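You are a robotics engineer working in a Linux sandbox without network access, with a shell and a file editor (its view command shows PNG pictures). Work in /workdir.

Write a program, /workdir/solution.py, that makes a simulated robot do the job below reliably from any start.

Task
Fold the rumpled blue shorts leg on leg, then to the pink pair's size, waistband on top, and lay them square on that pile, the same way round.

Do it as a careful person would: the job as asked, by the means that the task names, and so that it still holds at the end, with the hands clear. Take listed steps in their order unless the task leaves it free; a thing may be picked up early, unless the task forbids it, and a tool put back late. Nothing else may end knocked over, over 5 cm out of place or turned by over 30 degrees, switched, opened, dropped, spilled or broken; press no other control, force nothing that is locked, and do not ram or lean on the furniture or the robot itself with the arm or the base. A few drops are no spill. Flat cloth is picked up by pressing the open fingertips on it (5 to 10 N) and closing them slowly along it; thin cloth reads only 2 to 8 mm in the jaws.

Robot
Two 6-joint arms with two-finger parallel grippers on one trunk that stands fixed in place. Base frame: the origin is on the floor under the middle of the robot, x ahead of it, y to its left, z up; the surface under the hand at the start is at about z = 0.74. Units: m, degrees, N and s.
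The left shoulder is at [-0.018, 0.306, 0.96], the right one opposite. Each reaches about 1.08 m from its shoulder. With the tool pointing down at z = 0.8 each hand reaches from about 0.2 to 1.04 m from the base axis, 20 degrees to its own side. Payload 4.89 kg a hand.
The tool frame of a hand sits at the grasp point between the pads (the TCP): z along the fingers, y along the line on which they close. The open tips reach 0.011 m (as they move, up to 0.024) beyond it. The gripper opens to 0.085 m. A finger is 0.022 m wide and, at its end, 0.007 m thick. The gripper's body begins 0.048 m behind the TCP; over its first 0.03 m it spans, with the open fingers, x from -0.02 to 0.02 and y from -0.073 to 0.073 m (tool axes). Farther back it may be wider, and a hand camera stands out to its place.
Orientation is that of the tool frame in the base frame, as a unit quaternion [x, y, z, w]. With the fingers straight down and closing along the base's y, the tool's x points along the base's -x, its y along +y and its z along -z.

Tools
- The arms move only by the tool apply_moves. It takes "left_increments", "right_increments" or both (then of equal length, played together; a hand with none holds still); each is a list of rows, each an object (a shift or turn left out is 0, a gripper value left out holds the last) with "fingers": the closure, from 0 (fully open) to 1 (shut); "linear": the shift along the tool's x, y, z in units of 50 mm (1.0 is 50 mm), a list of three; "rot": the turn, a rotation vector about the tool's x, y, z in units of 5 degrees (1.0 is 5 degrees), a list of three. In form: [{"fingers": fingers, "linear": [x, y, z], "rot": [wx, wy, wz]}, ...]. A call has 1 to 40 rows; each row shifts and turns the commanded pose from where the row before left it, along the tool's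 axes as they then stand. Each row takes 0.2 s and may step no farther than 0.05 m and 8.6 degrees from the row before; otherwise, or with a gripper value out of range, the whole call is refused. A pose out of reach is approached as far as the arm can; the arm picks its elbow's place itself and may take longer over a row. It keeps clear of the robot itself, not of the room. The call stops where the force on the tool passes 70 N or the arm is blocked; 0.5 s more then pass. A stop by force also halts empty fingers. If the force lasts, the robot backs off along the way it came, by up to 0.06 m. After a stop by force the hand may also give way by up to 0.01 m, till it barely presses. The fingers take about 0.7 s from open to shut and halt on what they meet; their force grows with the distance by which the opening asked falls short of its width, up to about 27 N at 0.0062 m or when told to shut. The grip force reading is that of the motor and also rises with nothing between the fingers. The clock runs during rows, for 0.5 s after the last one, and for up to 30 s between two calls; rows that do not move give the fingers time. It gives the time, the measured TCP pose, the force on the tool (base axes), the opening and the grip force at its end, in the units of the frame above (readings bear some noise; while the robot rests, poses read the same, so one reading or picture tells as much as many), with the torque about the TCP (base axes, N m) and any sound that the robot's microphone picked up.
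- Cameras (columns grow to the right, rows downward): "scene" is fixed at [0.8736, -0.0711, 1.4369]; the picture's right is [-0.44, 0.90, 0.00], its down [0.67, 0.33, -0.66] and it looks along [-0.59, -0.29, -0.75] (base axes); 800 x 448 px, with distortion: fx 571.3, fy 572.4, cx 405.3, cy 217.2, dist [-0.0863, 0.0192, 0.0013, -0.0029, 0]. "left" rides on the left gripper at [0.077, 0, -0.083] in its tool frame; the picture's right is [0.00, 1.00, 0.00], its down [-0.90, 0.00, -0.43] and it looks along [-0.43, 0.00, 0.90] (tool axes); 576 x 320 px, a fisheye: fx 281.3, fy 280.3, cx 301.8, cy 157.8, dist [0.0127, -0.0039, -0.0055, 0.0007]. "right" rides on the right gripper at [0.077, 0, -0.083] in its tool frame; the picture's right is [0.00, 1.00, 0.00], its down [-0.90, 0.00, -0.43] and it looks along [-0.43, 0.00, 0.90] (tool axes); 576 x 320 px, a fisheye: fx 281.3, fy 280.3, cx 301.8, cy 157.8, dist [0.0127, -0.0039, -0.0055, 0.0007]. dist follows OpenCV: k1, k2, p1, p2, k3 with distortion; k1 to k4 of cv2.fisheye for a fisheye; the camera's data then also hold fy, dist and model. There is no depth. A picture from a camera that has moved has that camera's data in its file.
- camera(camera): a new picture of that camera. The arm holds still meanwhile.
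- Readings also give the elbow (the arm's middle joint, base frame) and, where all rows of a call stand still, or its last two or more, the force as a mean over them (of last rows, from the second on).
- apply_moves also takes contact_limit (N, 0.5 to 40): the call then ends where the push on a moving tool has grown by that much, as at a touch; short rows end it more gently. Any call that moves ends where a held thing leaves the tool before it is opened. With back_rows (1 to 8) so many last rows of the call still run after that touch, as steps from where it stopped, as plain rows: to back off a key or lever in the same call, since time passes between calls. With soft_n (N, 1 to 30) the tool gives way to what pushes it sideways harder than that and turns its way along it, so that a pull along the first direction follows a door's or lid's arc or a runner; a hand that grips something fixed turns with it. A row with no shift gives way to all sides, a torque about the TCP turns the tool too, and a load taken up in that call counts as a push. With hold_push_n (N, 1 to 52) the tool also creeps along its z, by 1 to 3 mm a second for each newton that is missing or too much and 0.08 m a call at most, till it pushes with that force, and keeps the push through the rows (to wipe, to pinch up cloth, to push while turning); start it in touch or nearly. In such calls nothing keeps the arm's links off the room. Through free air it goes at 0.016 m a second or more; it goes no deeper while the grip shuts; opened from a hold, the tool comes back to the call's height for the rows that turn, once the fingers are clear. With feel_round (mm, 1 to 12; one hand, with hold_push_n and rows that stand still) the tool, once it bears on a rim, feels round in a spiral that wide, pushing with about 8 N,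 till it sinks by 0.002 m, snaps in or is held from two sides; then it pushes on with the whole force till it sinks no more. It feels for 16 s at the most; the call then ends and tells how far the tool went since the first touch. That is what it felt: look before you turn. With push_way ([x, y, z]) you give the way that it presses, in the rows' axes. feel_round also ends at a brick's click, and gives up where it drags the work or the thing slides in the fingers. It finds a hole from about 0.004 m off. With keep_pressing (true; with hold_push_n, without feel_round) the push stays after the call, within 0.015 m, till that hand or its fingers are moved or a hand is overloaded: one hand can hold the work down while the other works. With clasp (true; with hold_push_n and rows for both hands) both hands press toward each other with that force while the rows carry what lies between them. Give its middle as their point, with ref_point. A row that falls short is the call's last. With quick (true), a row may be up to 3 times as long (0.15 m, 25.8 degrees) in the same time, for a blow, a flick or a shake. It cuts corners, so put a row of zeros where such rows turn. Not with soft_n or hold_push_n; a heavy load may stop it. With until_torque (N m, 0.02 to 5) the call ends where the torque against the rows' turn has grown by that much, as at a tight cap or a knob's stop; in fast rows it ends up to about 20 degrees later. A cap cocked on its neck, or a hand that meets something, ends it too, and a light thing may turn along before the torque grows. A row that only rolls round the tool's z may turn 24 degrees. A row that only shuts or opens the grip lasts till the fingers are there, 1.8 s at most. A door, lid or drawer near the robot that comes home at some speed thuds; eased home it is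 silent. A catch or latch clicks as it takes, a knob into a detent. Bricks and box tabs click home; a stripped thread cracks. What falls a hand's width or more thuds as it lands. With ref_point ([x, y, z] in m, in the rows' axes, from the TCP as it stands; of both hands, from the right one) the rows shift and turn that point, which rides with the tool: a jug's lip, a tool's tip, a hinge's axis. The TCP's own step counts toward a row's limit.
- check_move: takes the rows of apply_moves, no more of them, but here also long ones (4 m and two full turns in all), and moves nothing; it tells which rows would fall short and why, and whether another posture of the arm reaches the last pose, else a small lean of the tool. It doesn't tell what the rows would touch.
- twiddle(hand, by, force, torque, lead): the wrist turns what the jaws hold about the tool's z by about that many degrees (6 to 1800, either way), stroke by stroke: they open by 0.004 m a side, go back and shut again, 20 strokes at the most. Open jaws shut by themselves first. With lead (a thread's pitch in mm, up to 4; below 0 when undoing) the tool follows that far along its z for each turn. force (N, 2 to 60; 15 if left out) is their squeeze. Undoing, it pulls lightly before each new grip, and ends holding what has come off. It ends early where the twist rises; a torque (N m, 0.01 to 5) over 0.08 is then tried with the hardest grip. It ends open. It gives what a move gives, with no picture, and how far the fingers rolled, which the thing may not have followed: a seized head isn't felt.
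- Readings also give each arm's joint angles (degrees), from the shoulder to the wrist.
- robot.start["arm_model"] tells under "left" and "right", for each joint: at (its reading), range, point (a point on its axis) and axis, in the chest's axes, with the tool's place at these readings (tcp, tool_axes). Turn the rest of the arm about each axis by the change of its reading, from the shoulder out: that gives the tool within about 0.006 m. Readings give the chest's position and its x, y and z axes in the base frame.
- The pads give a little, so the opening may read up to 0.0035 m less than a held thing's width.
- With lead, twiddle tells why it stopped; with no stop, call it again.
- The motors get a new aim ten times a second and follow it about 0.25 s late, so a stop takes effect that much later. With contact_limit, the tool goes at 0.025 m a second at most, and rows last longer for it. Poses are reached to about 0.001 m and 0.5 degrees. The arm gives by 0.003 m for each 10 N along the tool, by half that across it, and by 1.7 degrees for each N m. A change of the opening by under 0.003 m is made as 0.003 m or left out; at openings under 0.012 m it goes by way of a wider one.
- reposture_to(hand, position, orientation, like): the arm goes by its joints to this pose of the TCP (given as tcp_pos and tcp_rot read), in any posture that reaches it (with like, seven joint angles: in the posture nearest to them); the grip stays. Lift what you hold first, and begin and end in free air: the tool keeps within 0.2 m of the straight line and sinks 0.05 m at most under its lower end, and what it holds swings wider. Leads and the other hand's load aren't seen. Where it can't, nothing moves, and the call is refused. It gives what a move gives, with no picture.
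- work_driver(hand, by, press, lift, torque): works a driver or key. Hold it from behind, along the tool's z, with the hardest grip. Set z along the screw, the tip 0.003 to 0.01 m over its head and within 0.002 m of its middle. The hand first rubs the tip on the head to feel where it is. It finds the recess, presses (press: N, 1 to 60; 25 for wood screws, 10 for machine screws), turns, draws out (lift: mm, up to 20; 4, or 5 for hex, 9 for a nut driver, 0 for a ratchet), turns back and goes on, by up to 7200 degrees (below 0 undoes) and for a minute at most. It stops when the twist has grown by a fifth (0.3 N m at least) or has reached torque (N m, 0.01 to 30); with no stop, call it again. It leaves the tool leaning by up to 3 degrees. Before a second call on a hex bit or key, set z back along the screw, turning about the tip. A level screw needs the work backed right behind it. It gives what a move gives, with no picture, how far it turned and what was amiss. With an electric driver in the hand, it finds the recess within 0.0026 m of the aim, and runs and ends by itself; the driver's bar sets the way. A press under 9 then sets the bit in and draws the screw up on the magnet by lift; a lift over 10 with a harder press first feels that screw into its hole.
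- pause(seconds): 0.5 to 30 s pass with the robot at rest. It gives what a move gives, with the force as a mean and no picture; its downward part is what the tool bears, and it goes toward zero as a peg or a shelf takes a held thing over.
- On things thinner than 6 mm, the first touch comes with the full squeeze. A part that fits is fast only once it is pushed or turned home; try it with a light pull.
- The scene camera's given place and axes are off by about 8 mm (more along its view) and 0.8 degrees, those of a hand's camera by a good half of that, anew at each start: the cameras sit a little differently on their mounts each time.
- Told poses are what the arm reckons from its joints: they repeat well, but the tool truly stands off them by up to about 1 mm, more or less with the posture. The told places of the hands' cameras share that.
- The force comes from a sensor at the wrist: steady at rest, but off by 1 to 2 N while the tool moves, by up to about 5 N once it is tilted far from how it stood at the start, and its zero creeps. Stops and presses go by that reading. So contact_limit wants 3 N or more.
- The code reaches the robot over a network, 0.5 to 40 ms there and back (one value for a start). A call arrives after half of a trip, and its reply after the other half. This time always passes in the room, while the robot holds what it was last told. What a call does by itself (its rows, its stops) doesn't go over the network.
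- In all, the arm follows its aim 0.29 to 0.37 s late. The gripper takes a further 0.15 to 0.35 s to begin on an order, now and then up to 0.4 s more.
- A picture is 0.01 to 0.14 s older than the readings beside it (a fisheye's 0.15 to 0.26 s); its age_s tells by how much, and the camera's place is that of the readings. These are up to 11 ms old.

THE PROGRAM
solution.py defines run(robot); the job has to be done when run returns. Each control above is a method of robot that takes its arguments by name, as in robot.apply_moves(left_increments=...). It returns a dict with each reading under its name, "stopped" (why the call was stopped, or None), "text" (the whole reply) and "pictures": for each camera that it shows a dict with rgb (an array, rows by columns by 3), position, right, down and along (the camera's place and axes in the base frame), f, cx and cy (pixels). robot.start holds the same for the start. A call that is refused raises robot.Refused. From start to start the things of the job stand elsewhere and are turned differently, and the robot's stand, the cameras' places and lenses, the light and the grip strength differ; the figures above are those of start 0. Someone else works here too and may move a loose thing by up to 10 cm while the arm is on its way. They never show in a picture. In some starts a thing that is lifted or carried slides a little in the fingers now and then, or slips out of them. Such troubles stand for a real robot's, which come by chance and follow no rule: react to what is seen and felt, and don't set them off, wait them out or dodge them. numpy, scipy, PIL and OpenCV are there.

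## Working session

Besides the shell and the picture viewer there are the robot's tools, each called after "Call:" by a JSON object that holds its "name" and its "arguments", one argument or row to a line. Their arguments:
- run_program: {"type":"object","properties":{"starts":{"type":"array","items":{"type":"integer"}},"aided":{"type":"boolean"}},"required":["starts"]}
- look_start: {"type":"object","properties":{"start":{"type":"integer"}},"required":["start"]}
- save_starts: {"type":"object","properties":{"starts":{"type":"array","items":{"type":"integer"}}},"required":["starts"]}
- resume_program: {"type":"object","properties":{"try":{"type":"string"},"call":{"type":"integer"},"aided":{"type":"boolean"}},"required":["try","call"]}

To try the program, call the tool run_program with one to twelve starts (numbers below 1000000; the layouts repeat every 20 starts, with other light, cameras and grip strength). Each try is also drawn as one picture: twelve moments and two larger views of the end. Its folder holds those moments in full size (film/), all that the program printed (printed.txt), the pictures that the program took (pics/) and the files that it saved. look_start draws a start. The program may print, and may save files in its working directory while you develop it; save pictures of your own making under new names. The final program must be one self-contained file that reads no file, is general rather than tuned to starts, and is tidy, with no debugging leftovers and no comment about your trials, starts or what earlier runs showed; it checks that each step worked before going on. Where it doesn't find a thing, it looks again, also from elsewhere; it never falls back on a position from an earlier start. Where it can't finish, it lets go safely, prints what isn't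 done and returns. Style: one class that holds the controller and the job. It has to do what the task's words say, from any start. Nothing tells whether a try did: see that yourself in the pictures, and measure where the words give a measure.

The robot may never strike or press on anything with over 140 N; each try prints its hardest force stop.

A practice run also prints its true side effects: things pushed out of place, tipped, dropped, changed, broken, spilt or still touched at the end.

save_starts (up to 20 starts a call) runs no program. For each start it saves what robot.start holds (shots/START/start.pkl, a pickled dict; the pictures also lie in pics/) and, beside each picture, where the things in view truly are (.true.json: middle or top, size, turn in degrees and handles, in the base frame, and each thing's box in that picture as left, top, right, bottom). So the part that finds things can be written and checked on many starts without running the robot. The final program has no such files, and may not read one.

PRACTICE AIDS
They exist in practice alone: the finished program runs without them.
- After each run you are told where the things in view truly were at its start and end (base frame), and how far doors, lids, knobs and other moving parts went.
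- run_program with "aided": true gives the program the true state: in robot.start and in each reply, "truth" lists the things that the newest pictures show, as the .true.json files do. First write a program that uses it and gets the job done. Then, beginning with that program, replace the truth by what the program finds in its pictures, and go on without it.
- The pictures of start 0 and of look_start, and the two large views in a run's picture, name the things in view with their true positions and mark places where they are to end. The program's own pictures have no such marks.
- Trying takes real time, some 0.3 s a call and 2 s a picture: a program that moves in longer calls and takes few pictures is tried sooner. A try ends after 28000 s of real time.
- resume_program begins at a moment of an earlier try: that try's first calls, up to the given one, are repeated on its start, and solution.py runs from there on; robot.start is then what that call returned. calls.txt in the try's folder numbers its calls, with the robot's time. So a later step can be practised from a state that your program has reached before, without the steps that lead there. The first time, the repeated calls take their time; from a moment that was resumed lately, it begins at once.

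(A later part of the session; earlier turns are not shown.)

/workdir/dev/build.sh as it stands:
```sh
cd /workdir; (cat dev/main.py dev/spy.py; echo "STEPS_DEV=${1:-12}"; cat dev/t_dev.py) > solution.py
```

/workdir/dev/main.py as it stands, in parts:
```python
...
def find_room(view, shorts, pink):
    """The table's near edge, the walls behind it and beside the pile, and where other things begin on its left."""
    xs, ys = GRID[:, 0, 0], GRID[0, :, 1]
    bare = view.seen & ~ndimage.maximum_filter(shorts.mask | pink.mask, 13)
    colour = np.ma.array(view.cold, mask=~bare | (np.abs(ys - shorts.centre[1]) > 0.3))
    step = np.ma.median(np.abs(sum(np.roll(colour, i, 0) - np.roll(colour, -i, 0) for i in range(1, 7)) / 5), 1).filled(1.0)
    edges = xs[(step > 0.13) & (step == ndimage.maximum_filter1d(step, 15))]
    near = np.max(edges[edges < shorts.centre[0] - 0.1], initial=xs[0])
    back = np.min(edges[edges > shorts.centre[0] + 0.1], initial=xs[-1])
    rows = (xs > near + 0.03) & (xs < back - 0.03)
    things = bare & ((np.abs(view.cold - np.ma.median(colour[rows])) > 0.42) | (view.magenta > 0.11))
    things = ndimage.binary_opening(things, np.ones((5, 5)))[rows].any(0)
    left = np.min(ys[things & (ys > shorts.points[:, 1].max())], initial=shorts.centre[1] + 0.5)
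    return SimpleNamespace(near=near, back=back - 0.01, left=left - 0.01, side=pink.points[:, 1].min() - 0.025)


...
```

```bash
cd /workdir && sed -i 's/(step > 0.13)/(step > 0.18)/' dev/main.py && ls runs/026_start20; cat runs/026_start20/printed.txt | tail -5; sh dev/build.sh 9; python3 dev/fake.py 6 | tail -3
```

```text
film
film.png
log.txt
pics
printed.txt
solution.py
  File "solution.py", line 733, in run
    robot=Spy(robot);j=ShortsFolder(robot);L=layout(robot);L=[0,1,2,3,5,6,7,9,12,13,16,18].index(L)
                                                             ~~~~~~~~~~~~~~~~~~~~~~~~~~~~~~~~~~~^^^
ValueError: 19 is not in list
   # PRINT Done: the blue shorts lie folded on the pile.
   # DONE ['found', 'opened by the hems', 'laid flat', 'leg on leg', 'on the pile'] t 121.00000000000001
```

Call:
{"name": "run_program", "arguments": {
  "starts": [20,21,22,23,25,26,27,28,30,33,36,38],
  "aided": true
}}

```text
start 20: the program ran to its end; ended at 408 s after 196 calls; force stops 0; side effects: none; picture: runs/031_start20/film.png
truly, at the start (base frame, m): blue shorts middle [0.58, -0.301, 0.762], its own corners (two of the hem, then the upper outer ends) [[0.577, -0.32, 0.741], [0.613, -0.212, 0.741], [0.501, -0.314, 0.778], [0.668, -0.246, 0.741]], the middle of its top edge [0.614, -0.246, 0.741], 28% lying open; white miniature middle [0.569, 0.107, 0.768], turned -84.0 degrees; teal miniature middle [0.505, 0.107, 0.768], turned -86.0 degrees; orange miniature middle [0.633, 0.107, 0.768], turned -95.0 degrees; red miniature middle [0.569, 0.171, 0.768], turned -89.0 degrees; purple miniature middle [0.505, 0.171, 0.768], turned -91.0 degrees; blue miniature middle [0.633, 0.171, 0.768], turned -87.0 degrees; ribboned lid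 middle [0.402, 0.17, 0.769], turned 0.0 degrees; pink miniature middle [0.569, 0.235, 0.768], turned -94.0 degrees; folded pink shorts middle [0.522, -0.766, 0.764], turned -89.0 degrees; yellow miniature middle [0.505, 0.235, 0.768], turned -96.0 degrees; green miniature middle [0.633, 0.235, 0.768], turned -92.0 degrees; folded grey shorts middle [0.504, -0.781, 0.748], turned -91.0 degrees
truly, at the end (base frame, m): blue shorts middle [0.539, -0.271, 0.759], its own corners (two of the hem, then the upper outer ends) [[0.492, -0.125, 0.744], [0.428, -0.236, 0.741], [0.595, -0.511, 0.742], [0.597, -0.204, 0.799]], the middle of its top edge [0.665, -0.344, 0.749], 37% lying open; folded grey shorts middle [0.504, -0.765, 0.748], turned -91.0 degrees; folded pink shorts middle [0.521, -0.771, 0.764], turned -90.0 degrees; yellow miniature middle [0.505, 0.235, 0.768], turned -96.0 degrees; ribboned lid middle [0.402, 0.17, 0.769], turned 0.0 degrees; pink miniature middle [0.569, 0.235, 0.768], turned -94.0 degrees; purple miniature middle [0.505, 0.171, 0.768], turned -91.0 degrees; red miniature middle [0.569, 0.171, 0.768], turned -89.0 degrees; green miniature middle [0.633, 0.235, 0.768], turned -92.0 degrees; teal miniature middle [0.505, 0.107, 0.768], turned -86.0 degrees

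start 21: the program ran to its end; ended at 348 s after 173 calls; force stops 1, the hardest at 70 N; side effects: none; picture: runs/031_start21/film.png
truly, at the start (base frame, m): blue shorts middle [0.495, -0.09, 0.762], its own corners (two of the hem, then the upper outer ends) [[0.492, -0.109, 0.741], [0.53, -0.002, 0.741], [0.416, -0.102, 0.778], [0.584, -0.036, 0.741]], the middle of its top edge [0.53, -0.036, 0.741], 28% lying open; orange miniature middle [0.533, 0.307, 0.768], turned -95.0 degrees; white miniature middle [0.469, 0.307, 0.768], turned -84.0 degrees; teal miniature middle [0.405, 0.307, 0.768], turned -86.0 degrees; blue miniature middle [0.533, 0.371, 0.768], turned -87.0 degrees; red miniature middle [0.469, 0.371, 0.768], turned -89.0 degrees; purple miniature middle [0.405, 0.371, 0.768], turned -91.0 degrees; folded pink shorts middle [0.422, -0.566, 0.764], turned -89.0 degrees; green miniature middle [0.533, 0.435, 0.768], turned -92.0 degrees; pink miniature middle [0.469, 0.435, 0.768], turned -94.0 degrees; folded grey shorts middle [0.404, -0.581, 0.748], turned -91.0 degrees; ribboned lid middle [0.302, 0.37, 0.769], turned 0.0 degrees; yellow miniature middle [0.405, 0.435, 0.768], turned -96.0 degrees
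truly, at the end (base frame, m): blue shorts middle [0.522, -0.066, 0.744], its own corners (two of the hem, then the upper outer ends) [[0.765, -0.352, 0.751], [0.748, 0.198, 0.744], [0.301, 0.118, 0.759], [0.303, -0.248, 0.761]], the middle of its top edge [0.285, -0.067, 0.748], 92% lying open; teal miniature middle [0.405, 0.307, 0.768], turned -86.0 degrees; white miniature middle [0.469, 0.307, 0.768], turned -84.0 degrees; ribboned lid middle [0.302, 0.37, 0.769], turned 0.0 degrees; purple miniature middle [0.405, 0.371, 0.768], turned -91.0 degrees; orange miniature middle [0.533, 0.307, 0.768], turned -95.0 degrees; red miniature middle [0.469, 0.371, 0.768], turned -89.0 degrees; folded pink shorts middle [0.422, -0.566, 0.764], turned -89.0 degrees; folded grey shorts middle [0.404, -0.581, 0.748], turned -91.0 degrees; blue miniature middle [0.533, 0.371, 0.768], turned -87.0 degrees; yellow miniature middle [0.405, 0.435, 0.768], turned -96.0 degrees; pink miniature middle [0.469, 0.435, 0.768], turned -94.0 degrees; green miniature middle [0.533, 0.435, 0.768], turned -92.0 degrees

start 22: the program ran to its end; ended at 299 s after 143 calls; force stops 0; side effects: sleep shorts is still touched; picture: runs/031_start22/film.png
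truly, at the start (base frame, m): blue shorts middle [0.498, -0.071, 0.762], its own corners (two of the hem, then the upper outer ends) [[0.49, -0.09, 0.741], [0.55, 0.008, 0.741], [0.418, -0.067, 0.778], [0.595, -0.037, 0.741]], the middle of its top edge [0.542, -0.026, 0.741], 28% lying open; folded pink shorts middle [0.472, -0.566, 0.764], turned -89.0 degrees; folded grey shorts middle [0.454, -0.581, 0.748], turned -91.0 degrees; orange miniature middle [0.583, 0.307, 0.768], turned -95.0 degrees; white miniature middle [0.519, 0.307, 0.768], turned -84.0 degrees; teal miniature middle [0.455, 0.307, 0.768], turned -86.0 degrees; blue miniature middle [0.583, 0.371, 0.768], turned -87.0 degrees; red miniature middle [0.519, 0.371, 0.768], turned -89.0 degrees; purple miniature middle [0.455, 0.371, 0.768], turned -91.0 degrees
truly, at the end (base frame, m): blue shorts middle [0.51, -0.164, 0.757], its own corners (two of the hem, then the upper outer ends) [[0.324, 0.142, 0.849], [0.799, -0.179, 0.747], [0.525, -0.345, 0.76], [0.468, -0.274, 0.758]], the middle of its top edge [0.62, -0.295, 0.771], 62% lying open; teal miniature middle [0.455, 0.307, 0.768], turned -86.0 degrees; ribboned lid middle [0.352, 0.37, 0.769], turned 0.0 degrees; white miniature middle [0.519, 0.307, 0.768], turned -84.0 degrees; folded pink shorts middle [0.472, -0.566, 0.764], turned -89.0 degrees; folded grey shorts middle [0.454, -0.581, 0.748], turned -91.0 degrees; purple miniature middle [0.455, 0.371, 0.768], turned -91.0 degrees; orange miniature middle [0.583, 0.307, 0.768], turned -95.0 degrees; red miniature middle [0.519, 0.371, 0.768], turned -89.0 degrees; yellow miniature middle [0.455, 0.435, 0.768], turned -96.0 degrees; blue miniature middle [0.583, 0.371, 0.768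], turned -87.0 degrees; pink miniature middle [0.519, 0.435, 0.768], turned -94.0 degrees; green miniature middle [0.583, 0.435, 0.768], turned -92.0 degrees

start 23: the program ran to its end; ended at 320 s after 137 calls; force stops 0; side effects: none; picture: runs/031_start23/film.png
truly, at the start (base frame, m): blue shorts middle [0.509, -0.177, 0.762], its own corners (two of the hem, then the upper outer ends) [[0.503, -0.196, 0.741], [0.553, -0.094, 0.741], [0.429, -0.18, 0.778], [0.603, -0.134, 0.741]], the middle of its top edge [0.549, -0.127, 0.741], 28% lying open; folded pink shorts middle [0.522, -0.666, 0.764], turned -89.0 degrees; folded grey shorts middle [0.504, -0.681, 0.748], turned -91.0 degrees; teal miniature middle [0.505, 0.207, 0.768], turned -86.0 degrees; white miniature middle [0.569, 0.207, 0.768], turned -84.0 degrees; orange miniature middle [0.633, 0.207, 0.768], turned -95.0 degrees; ribboned lid middle [0.402, 0.27, 0.769], turned 0.0 degrees; purple miniature middle [0.505, 0.271, 0.768], turned -91.0 degrees; red miniature middle [0.569, 0.271, 0.768], turned -89.0 degrees
truly, at the end (base frame, m): blue shorts middle [0.542, -0.166, 0.746], its own corners (two of the hem, then the upper outer ends) [[0.771, -0.418, 0.753], [0.697, 0.001, 0.742], [0.319, 0.015, 0.763], [0.331, -0.356, 0.761]], the middle of its top edge [0.308, -0.175, 0.753], 88% lying open; teal miniature middle [0.505, 0.207, 0.768], turned -86.0 degrees; ribboned lid middle [0.402, 0.27, 0.769], turned 0.0 degrees; white miniature middle [0.569, 0.207, 0.768], turned -84.0 degrees; purple miniature middle [0.505, 0.271, 0.768], turned -91.0 degrees; red miniature middle [0.569, 0.271, 0.768], turned -89.0 degrees; orange miniature middle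 [0.633, 0.207, 0.768], turned -95.0 degrees; folded pink shorts middle [0.522, -0.666, 0.764], turned -89.0 degrees; folded grey shorts middle [0.504, -0.681, 0.748], turned -91.0 degrees; yellow miniature middle [0.505, 0.335, 0.768], turned -96.0 degrees; blue miniature middle [0.633, 0.271, 0.768], turned -87.0 degrees; pink miniature middle [0.569, 0.335, 0.768], turned -94.0 degrees

start 25: the program ran to its end; ended at 366 s after 165 calls; force stops 0; side effects: none; picture: runs/031_start25/film.png
truly, at the start (base frame, m): blue shorts middle [0.63, -0.298, 0.762], its own corners (two of the hem, then the upper outer ends) [[0.623, -0.317, 0.741], [0.678, -0.217, 0.741], [0.55, -0.298, 0.778], [0.726, -0.259, 0.741]], the middle of its top edge [0.672, -0.25, 0.741], 28% lying open; folded pink shorts middle [0.572, -0.716, 0.764], turned -89.0 degrees; folded grey shorts middle [0.554, -0.731, 0.748], turned -91.0 degrees; teal miniature middle [0.555, 0.157, 0.768], turned -86.0 degrees; white miniature middle [0.619, 0.157, 0.768], turned -84.0 degrees; orange miniature middle [0.683, 0.157, 0.768], turned -95.0 degrees; purple miniature middle [0.555, 0.221, 0.768], turned -91.0 degrees; red miniature middle [0.619, 0.221, 0.768], turned -89.0 degrees; ribboned lid middle [0.452, 0.22, 0.769], turned 0.0 degrees; blue miniature middle [0.683, 0.221, 0.768], turned -87.0 degrees; yellow miniature middle [0.555, 0.285, 0.768], turned -96.0 degrees; pink miniature middle [0.619, 0.285, 0.768], turned -94.0 degrees; green miniature middle [0.683, 0.285, 0.768], turned -92.0 degrees
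truly, at the end (base frame, m): blue shorts middle [0.59, -0.222, 0.746], its own corners (two of the hem, then the upper outer ends) [[0.807, -0.519, 0.743], [0.713, -0.022, 0.742], [0.379, -0.019, 0.756], [0.369, -0.388, 0.76]], the middle of its top edge [0.353, -0.203, 0.751], 87% lying open; teal miniature middle [0.555, 0.157, 0.768], turned -86.0 degrees; ribboned lid middle [0.452, 0.22, 0.769], turned 0.0 degrees; white miniature middle [0.619, 0.157, 0.768], turned -84.0 degrees; purple miniature middle [0.555, 0.221, 0.768], turned -91.0 degrees; red miniature middle [0.619, 0.221, 0.768], turned -89.0 degrees; orange miniature middle [0.683, 0.157, 0.768], turned -95.0 degrees; folded pink shorts middle [0.572, -0.716, 0.764], turned -89.0 degrees; folded grey shorts middle [0.554, -0.731, 0.748], turned -91.0 degrees; yellow miniature middle [0.555, 0.285, 0.768], turned -96.0 degrees; blue miniature middle [0.683, 0.221, 0.768], turned -87.0 degrees; pink miniature middle [0.619, 0.285, 0.768], turned -94.0 degrees

start 26: the program ran to its end; ended at 348 s after 175 calls; force stops 0; side effects: none; picture: runs/031_start26/film.png
truly, at the start (base frame, m): blue shorts middle [0.515, 0.039, 0.762], its own corners (two of the hem, then the upper outer ends) [[0.511, 0.02, 0.741], [0.554, 0.125, 0.741], [0.436, 0.031, 0.778], [0.606, 0.088, 0.741]], the middle of its top edge [0.552, 0.091, 0.741], 28% lying open; orange miniature middle [0.533, 0.507, 0.768], turned -95.0 degrees; white miniature middle [0.469, 0.507, 0.768], turned -84.0 degrees; teal miniature middle [0.405, 0.507, 0.768], turned -86.0 degrees; blue miniature middle [0.533, 0.571, 0.768], turned -87.0 degrees; red miniature middle [0.469, 0.571, 0.768],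 turned -89.0 degrees; purple miniature middle [0.405, 0.571, 0.768], turned -91.0 degrees; green miniature middle [0.533, 0.635, 0.768], turned -92.0 degrees; pink miniature middle [0.469, 0.635, 0.768], turned -94.0 degrees; ribboned lid middle [0.302, 0.57, 0.769], turned 0.0 degrees; yellow miniature middle [0.405, 0.635, 0.768], turned -96.0 degrees; folded pink shorts middle [0.422, -0.366, 0.764], turned -89.0 degrees; folded grey shorts middle [0.404, -0.381, 0.748], turned -91.0 degrees
truly, at the end (base frame, m): blue shorts middle [0.544, 0.127, 0.748], its own corners (two of the hem, then the upper outer ends) [[0.348, -0.15, 0.747], [0.359, 0.339, 0.772], [0.72, 0.328, 0.741], [0.768, -0.036, 0.76]], the middle of its top edge [0.764, 0.154, 0.748], 67% lying open; teal miniature middle [0.405, 0.507, 0.768], turned -86.0 degrees; white miniature middle [0.469, 0.507, 0.768], turned -84.0 degrees; folded pink shorts middle [0.422, -0.366, 0.764], turned -89.0 degrees; ribboned lid middle [0.302, 0.57, 0.769], turned 0.0 degrees; folded grey shorts middle [0.404, -0.381, 0.748], turned -91.0 degrees; purple miniature middle [0.405, 0.571, 0.768], turned -91.0 degrees; orange miniature middle [0.533, 0.507, 0.768], turned -95.0 degrees; red miniature middle [0.469, 0.571, 0.768], turned -89.0 degrees; blue miniature middle [0.533, 0.571, 0.768], turned -87.0 degrees; yellow miniature middle [0.405, 0.635, 0.768], turned -96.0 degrees; pink miniature middle [0.469, 0.635, 0.768], turned -94.0 degrees; green miniature middle [0.533, 0.635, 0.768], turned -92.0 degrees

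start 27: the program ran to its end; ended at 363 s after 171 calls; force stops 0; side effects: none; picture: runs/031_start27/film.png
truly, at the start (base frame, m): blue shorts middle [0.664, 0.021, 0.762], its own corners (two of the hem, then the upper outer ends) [[0.653, 0.005, 0.741], [0.731, 0.088, 0.741], [0.587, 0.042, 0.778], [0.767, 0.034, 0.741]], the middle of its top edge [0.717, 0.056, 0.741], 28% lying open; folded pink shorts middle [0.622, -0.466, 0.764], turned -89.0 degrees; folded grey shorts middle [0.604, -0.481, 0.748], turned -91.0 degrees; teal miniature middle [0.605, 0.407, 0.768], turned -86.0 degrees; white miniature middle [0.669, 0.407, 0.768], turned -84.0 degrees; orange miniature middle [0.733, 0.407, 0.768], turned -95.0 degrees; purple miniature middle [0.605, 0.471, 0.768], turned -91.0 degrees; ribboned lid middle [0.502, 0.47, 0.769], turned 0.0 degrees; red miniature middle [0.669, 0.471, 0.768], turned -89.0 degrees; blue miniature middle [0.733, 0.471, 0.768], turned -87.0 degrees; yellow miniature middle [0.605, 0.535, 0.768], turned -96.0 degrees; pink miniature middle [0.669, 0.535, 0.768], turned -94.0 degrees; green miniature middle [0.733, 0.535, 0.768], turned -92.0 degrees
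truly, at the end (base frame, m): blue shorts middle [0.649, 0.042, 0.745], its own corners (two of the hem, then the upper outer ends) [[0.864, 0.317, 0.761], [0.893, -0.236, 0.743], [0.422, -0.15, 0.753], [0.416, 0.2, 0.765]], the middle of its top edge [0.425, 0.016, 0.751], 90% lying open; teal miniature middle [0.605, 0.407, 0.768], turned -86.0 degrees; ribboned lid middle [0.502, 0.47, 0.769], turned 0.0 degrees; white miniature middle [0.669, 0.407, 0.768], turned -84.0 degrees; purple miniature middle [0.605, 0.471, 0.768], turned -91.0 degrees; red miniature middle [0.669, 0.471, 0.768], turned -89.0 degrees; orange miniature middle [0.733, 0.407, 0.768], turned -95.0 degrees; folded pink shorts middle [0.622, -0.466, 0.764], turned -89.0 degrees; folded grey shorts middle [0.604, -0.481, 0.748], turned -91.0 degrees; yellow miniature middle [0.605, 0.535, 0.768], turned -96.0 degrees; blue miniature middle [0.733, 0.471, 0.768], turned -87.0 degrees; pink miniature middle [0.669, 0.535, 0.768], turned -94.0 degrees

start 28: the program ran to its end; ended at 371 s after 173 calls; force stops 0; side effects: none; picture: runs/031_start28/film.png
truly, at the start (base frame, m): blue shorts middle [0.671, -0.003, 0.762], its own corners (two of the hem, then the upper outer ends) [[0.668, -0.022, 0.741], [0.706, 0.085, 0.741], [0.592, -0.015, 0.778], [0.76, 0.051, 0.741]], the middle of its top edge [0.705, 0.051, 0.741], 28% lying open; teal miniature middle [0.605, 0.407, 0.768], turned -86.0 degrees; white miniature middle [0.669, 0.407, 0.768], turned -84.0 degrees; folded pink shorts middle [0.622, -0.466, 0.764], turned -89.0 degrees; orange miniature middle [0.733, 0.407, 0.768], turned -95.0 degrees; folded grey shorts middle [0.604, -0.481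, 0.748], turned -91.0 degrees; purple miniature middle [0.605, 0.471, 0.768], turned -91.0 degrees; red miniature middle [0.669, 0.471, 0.768], turned -89.0 degrees; ribboned lid middle [0.502, 0.47, 0.769], turned 0.0 degrees; blue miniature middle [0.733, 0.471, 0.768], turned -87.0 degrees; yellow miniature middle [0.605, 0.535, 0.768], turned -96.0 degrees; pink miniature middle [0.669, 0.535, 0.768], turned -94.0 degrees; green miniature middle [0.733, 0.535, 0.768], turned -92.0 degrees
truly, at the end (base frame, m): blue shorts middle [0.64, -0.024, 0.749], its own corners (two of the hem, then the upper outer ends) [[0.52, -0.188, 0.766], [0.554, 0.236, 0.75], [0.789, 0.083, 0.746], [0.799, -0.233, 0.746]], the middle of its top edge [0.837, -0.041, 0.743], 59% lying open; teal miniature middle [0.605, 0.407, 0.768], turned -86.0 degrees; ribboned lid middle [0.502, 0.47, 0.769], turned 0.0 degrees; white miniature middle [0.669, 0.407, 0.768], turned -84.0 degrees; folded pink shorts middle [0.622, -0.466, 0.764], turned -89.0 degrees; purple miniature middle [0.605, 0.471, 0.768], turned -91.0 degrees; folded grey shorts middle [0.604, -0.481, 0.748], turned -91.0 degrees; orange miniature middle [0.733, 0.407, 0.768], turned -95.0 degrees; red miniature middle [0.669, 0.471, 0.768], turned -89.0 degrees; yellow miniature middle [0.605, 0.535, 0.768], turned -96.0 degrees; blue miniature middle [0.733, 0.471, 0.768], turned -87.0 degrees; pink miniature middle [0.669, 0.535, 0.768], turned -94.0 degrees; green miniature middle [0.733, 0.535, 0.768], turned -92.0 degrees

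start 30: the program ran to its end; ended at 305 s after 141 calls; force stops 0; side effects: none; picture: runs/031_start30/film.png
truly, at the start (base frame, m): blue shorts middle [0.649, 0.014, 0.762], its own corners (two of the hem, then the upper outer ends) [[0.648, -0.006, 0.741], [0.673, 0.105, 0.741], [0.572, -0.008, 0.778], [0.731, 0.077, 0.741]], the middle of its top edge [0.677, 0.071, 0.741], 28% lying open; orange miniature middle [0.683, 0.457, 0.768], turned -95.0 degrees; white miniature middle [0.619, 0.457, 0.768], turned -84.0 degrees; teal miniature middle [0.555, 0.457, 0.768], turned -86.0 degrees; folded pink shorts middle [0.572, -0.416, 0.764], turned -89.0 degrees; folded grey shorts middle [0.554, -0.431, 0.748], turned -91.0 degrees; blue miniature middle [0.683, 0.521, 0.768], turned -87.0 degrees; red miniature middle [0.619, 0.521, 0.768], turned -89.0 degrees; purple miniature middle [0.555, 0.521, 0.768], turned -91.0 degrees; green miniature middle [0.683, 0.585, 0.768], turned -92.0 degrees; ribboned lid middle [0.452, 0.52, 0.769], turned 0.0 degrees; pink miniature middle [0.619, 0.585, 0.768], turned -94.0 degrees
truly, at the end (base frame, m): blue shorts middle [0.583, 0.093, 0.745], its own corners (two of the hem, then the upper outer ends) [[0.77, 0.316, 0.741], [0.831, -0.184, 0.753], [0.364, -0.101, 0.756], [0.346, 0.254, 0.758]], the middle of its top edge [0.368, 0.082, 0.756], 92% lying open; teal miniature middle [0.555, 0.457, 0.768], turned -86.0 degrees; ribboned lid middle [0.452, 0.52, 0.769], turned 0.0 degrees; white miniature middle [0.619, 0.457, 0.768], turned -84.0 degrees; purple miniature middle [0.555, 0.521, 0.768], turned -91.0 degrees; red miniature middle [0.619, 0.521, 0.768], turned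 -89.0 degrees; orange miniature middle [0.683, 0.457, 0.768], turned -95.0 degrees; folded pink shorts middle [0.572, -0.416, 0.764], turned -89.0 degrees; folded grey shorts middle [0.554, -0.431, 0.748], turned -91.0 degrees; yellow miniature middle [0.555, 0.585, 0.768], turned -96.0 degrees; blue miniature middle [0.683, 0.521, 0.768], turned -87.0 degrees; pink miniature middle [0.619, 0.585, 0.768], turned -94.0 degrees

start 33: the program ran to its end; ended at 373 s after 167 calls; force stops 0; side effects: none; picture: runs/031_start33/film.png
truly, at the start (base frame, m): blue shorts middle [0.526, 0.079, 0.762], its own corners (two of the hem, then the upper outer ends) [[0.52, 0.06, 0.741], [0.573, 0.16, 0.741], [0.446, 0.079, 0.778], [0.622, 0.118, 0.741]], the middle of its top edge [0.568, 0.127, 0.741], 28% lying open; orange miniature middle [0.583, 0.457, 0.768], turned -95.0 degrees; white miniature middle [0.519, 0.457, 0.768], turned -84.0 degrees; folded pink shorts middle [0.472, -0.416, 0.764], turned -89.0 degrees; teal miniature middle [0.455, 0.457, 0.768], turned -86.0 degrees; folded grey shorts middle [0.454, -0.431, 0.748], turned -91.0 degrees; blue miniature middle [0.583, 0.521, 0.768], turned -87.0 degrees; red miniature middle [0.519, 0.521, 0.768], turned -89.0 degrees; purple miniature middle [0.455, 0.521, 0.768], turned -91.0 degrees; ribboned lid middle [0.352, 0.52, 0.769], turned 0.0 degrees; green miniature middle [0.583, 0.585, 0.768], turned -92.0 degrees; pink miniature middle [0.519, 0.585, 0.768], turned -94.0 degrees; yellow miniature middle [0.455, 0.585, 0.768], turned -96.0 degrees
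truly, at the end (base frame, m): blue shorts middle [0.502, 0.036, 0.752], its own corners (two of the hem, then the upper outer ends) [[0.759, -0.069, 0.742], [0.352, 0.303, 0.744], [0.586, 0.002, 0.799], [0.368, -0.189, 0.749]], the middle of its top edge [0.458, -0.113, 0.755], 57% lying open; teal miniature middle [0.455, 0.457, 0.768], turned -86.0 degrees; ribboned lid middle [0.352, 0.52, 0.769], turned 0.0 degrees; white miniature middle [0.519, 0.457, 0.768], turned -84.0 degrees; folded pink shorts middle [0.472, -0.416, 0.764], turned -89.0 degrees; folded grey shorts middle [0.454, -0.431, 0.748], turned -91.0 degrees; purple miniature middle [0.455, 0.521, 0.768], turned -91.0 degrees; orange miniature middle [0.583, 0.457, 0.768], turned -95.0 degrees; red miniature middle [0.519, 0.521, 0.768], turned -89.0 degrees; yellow miniature middle [0.455, 0.585, 0.768], turned -96.0 degrees; blue miniature middle [0.583, 0.521, 0.768], turned -87.0 degrees; pink miniature middle [0.519, 0.585, 0.768], turned -94.0 degrees; green miniature middle [0.583, 0.585, 0.768], turned -92.0 degrees

start 36: the program ran to its end; ended at 323 s after 149 calls; force stops 0; side effects: none; picture: runs/031_start36/film.png
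truly, at the start (base frame, m): blue shorts middle [0.469, -0.177, 0.762], its own corners (two of the hem, then the upper outer ends) [[0.468, -0.197, 0.741], [0.495, -0.086, 0.741], [0.392, -0.197, 0.778], [0.552, -0.115, 0.741]], the middle of its top edge [0.498, -0.12, 0.741], 28% lying open; folded pink shorts middle [0.422, -0.666, 0.764], turned -89.0 degrees; folded grey shorts middle [0.404, -0.68, 0.748], turned -91.0 degrees; orange miniature middle [0.533, 0.207, 0.768], turned -95.0 degrees; white miniature middle [0.469, 0.207, 0.768], turned -84.0 degrees; teal miniature middle [0.405, 0.207, 0.768], turned -86.0 degrees; blue miniature middle [0.533, 0.271, 0.768], turned -87.0 degrees; red miniature middle [0.469, 0.271, 0.768], turned -89.0 degrees; purple miniature middle [0.405, 0.271, 0.768], turned -91.0 degrees
truly, at the end (base frame, m): blue shorts middle [0.482, 0.041, 0.775], its own corners (two of the hem, then the upper outer ends) [[0.475, 0.148, 0.762], [0.505, 0.041, 0.741], [0.564, 0.046, 0.742], [0.562, -0.033, 0.754]], the middle of its top edge [0.516, 0.146, 0.741], 16% lying open

start 38: the program ran to its end; ended at 369 s after 171 calls; force stops 0; side effects: none; picture: runs/031_start38/film.png
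truly, at the start (base frame, m): blue shorts middle [0.738, 0.023, 0.762], its own corners (two of the hem, then the upper outer ends) [[0.735, 0.004, 0.741], [0.773, 0.111, 0.741], [0.659, 0.011, 0.778], [0.827, 0.077, 0.741]], the middle of its top edge [0.773, 0.077, 0.741], 28% lying open; folded pink shorts middle [0.722, -0.466, 0.764], turned -89.0 degrees; folded grey shorts middle [0.704, -0.48, 0.748], turned -91.0 degrees; teal miniature middle [0.705, 0.407, 0.768], turned -86.0 degrees; ribboned lid middle [0.602, 0.47, 0.769], turned 0.0 degrees
truly, at the end (base frame, m): blue shorts middle [0.814, -0.049, 0.748], its own corners (two of the hem, then the upper outer ends) [[0.617, -0.236, 0.749], [0.638, 0.256, 0.771], [1.02, 0.11, 0.741], [1.015, -0.239, 0.755]], the middle of its top edge [1.034, -0.062, 0.746], 69% lying open; teal miniature middle [0.705, 0.407, 0.768], turned -86.0 degrees; ribboned lid middle [0.602, 0.47, 0.769], turned 0.0 degrees; white miniature middle [0.769, 0.407, 0.768], turned -84.0 degrees; folded pink shorts middle [0.722, -0.466, 0.764], turned -89.0 degrees; folded grey shorts middle [0.704, -0.48, 0.748], turned -91.0 degrees; purple miniature middle [0.705, 0.471, 0.768], turned -91.0 degrees; orange miniature middle [0.833, 0.407, 0.768], turned -95.0 degrees; red miniature middle [0.769, 0.471, 0.768], turned -89.0 degrees; yellow miniature middle [0.705, 0.535, 0.768], turned -96.0 degrees; blue miniature middle [0.833, 0.471, 0.768], turned -87.0 degrees; pink miniature middle [0.769, 0.535, 0.768], turned -94.0 degrees; green miniature middle [0.833, 0.535, 0.768], turned -92.0 degrees
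```

```bash
cd /workdir && wc -l dev/main.py && ls dev runs | head -150
```

```text
864 dev/main.py
dev:
build.sh
core.py
dbg.py
e1.py
e10.py
e2.py
e3.py
e4.py
e5.py
e6.py
e7.py
e8.py
e9.py
ed.py
fake.py
folds.py
geo.py
holds.py
j1.py
j2.py
j3.py
j4.py
kin.py
last.py
lib.py
m1.png
m2.png
main.py
main_029.py
mkdb.py
mont.py
o.png
off.py
resume_tail.py
rows.py
spy.py
sum.py
t1.py
t_all.py
t_bear.py
t_dev.py
t_force.py
t_lay.py
v.py

runs:
002_start9
003_start0
003_start18
003_start6
003_start9
004_start0
004_start18
004_start4
004_start6
004_start7
004_start9
005_start0
006_start18
007_start0
008_start0
009_start0
010_start0
010_start1
010_start11
010_start18
010_start2
010_start3
010_start4
010_start5
010_start6
010_start7
010_start8
010_start9
011_start2
012_start2
013_start1
013_start12
013_start2
013_start7
013_start8
013_start9
014_start2
015_start2
016_start2
017_start2
018_start2
019_start2
020_start2
021_start2
022_start2
023_start0
023_start3
023_start5
024_start0
024_start13
024_start16
024_start18
024_start2
024_start5
024_start6
024_start7
025_start0
025_start1
025_start13
025_start14
025_start16
025_start18
025_start2
025_start3
025_start5
025_start6
025_start7
025_start8
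026_start20
026_start21
026_start22
026_start23
026_start25
026_start26
026_start27
026_start29
026_start32
026_start33
026_start36
026_start38
027_start33
028_start33
029_start33
030_start1
030_start10
030_start11
030_start12
030_start13
030_start14
030_start15
030_start17
030_start19
030_start4
030_start5
030_start9
031_start20
031_start21
031_start22
031_start23
031_start25
031_start26
031_start27
031_start28
```

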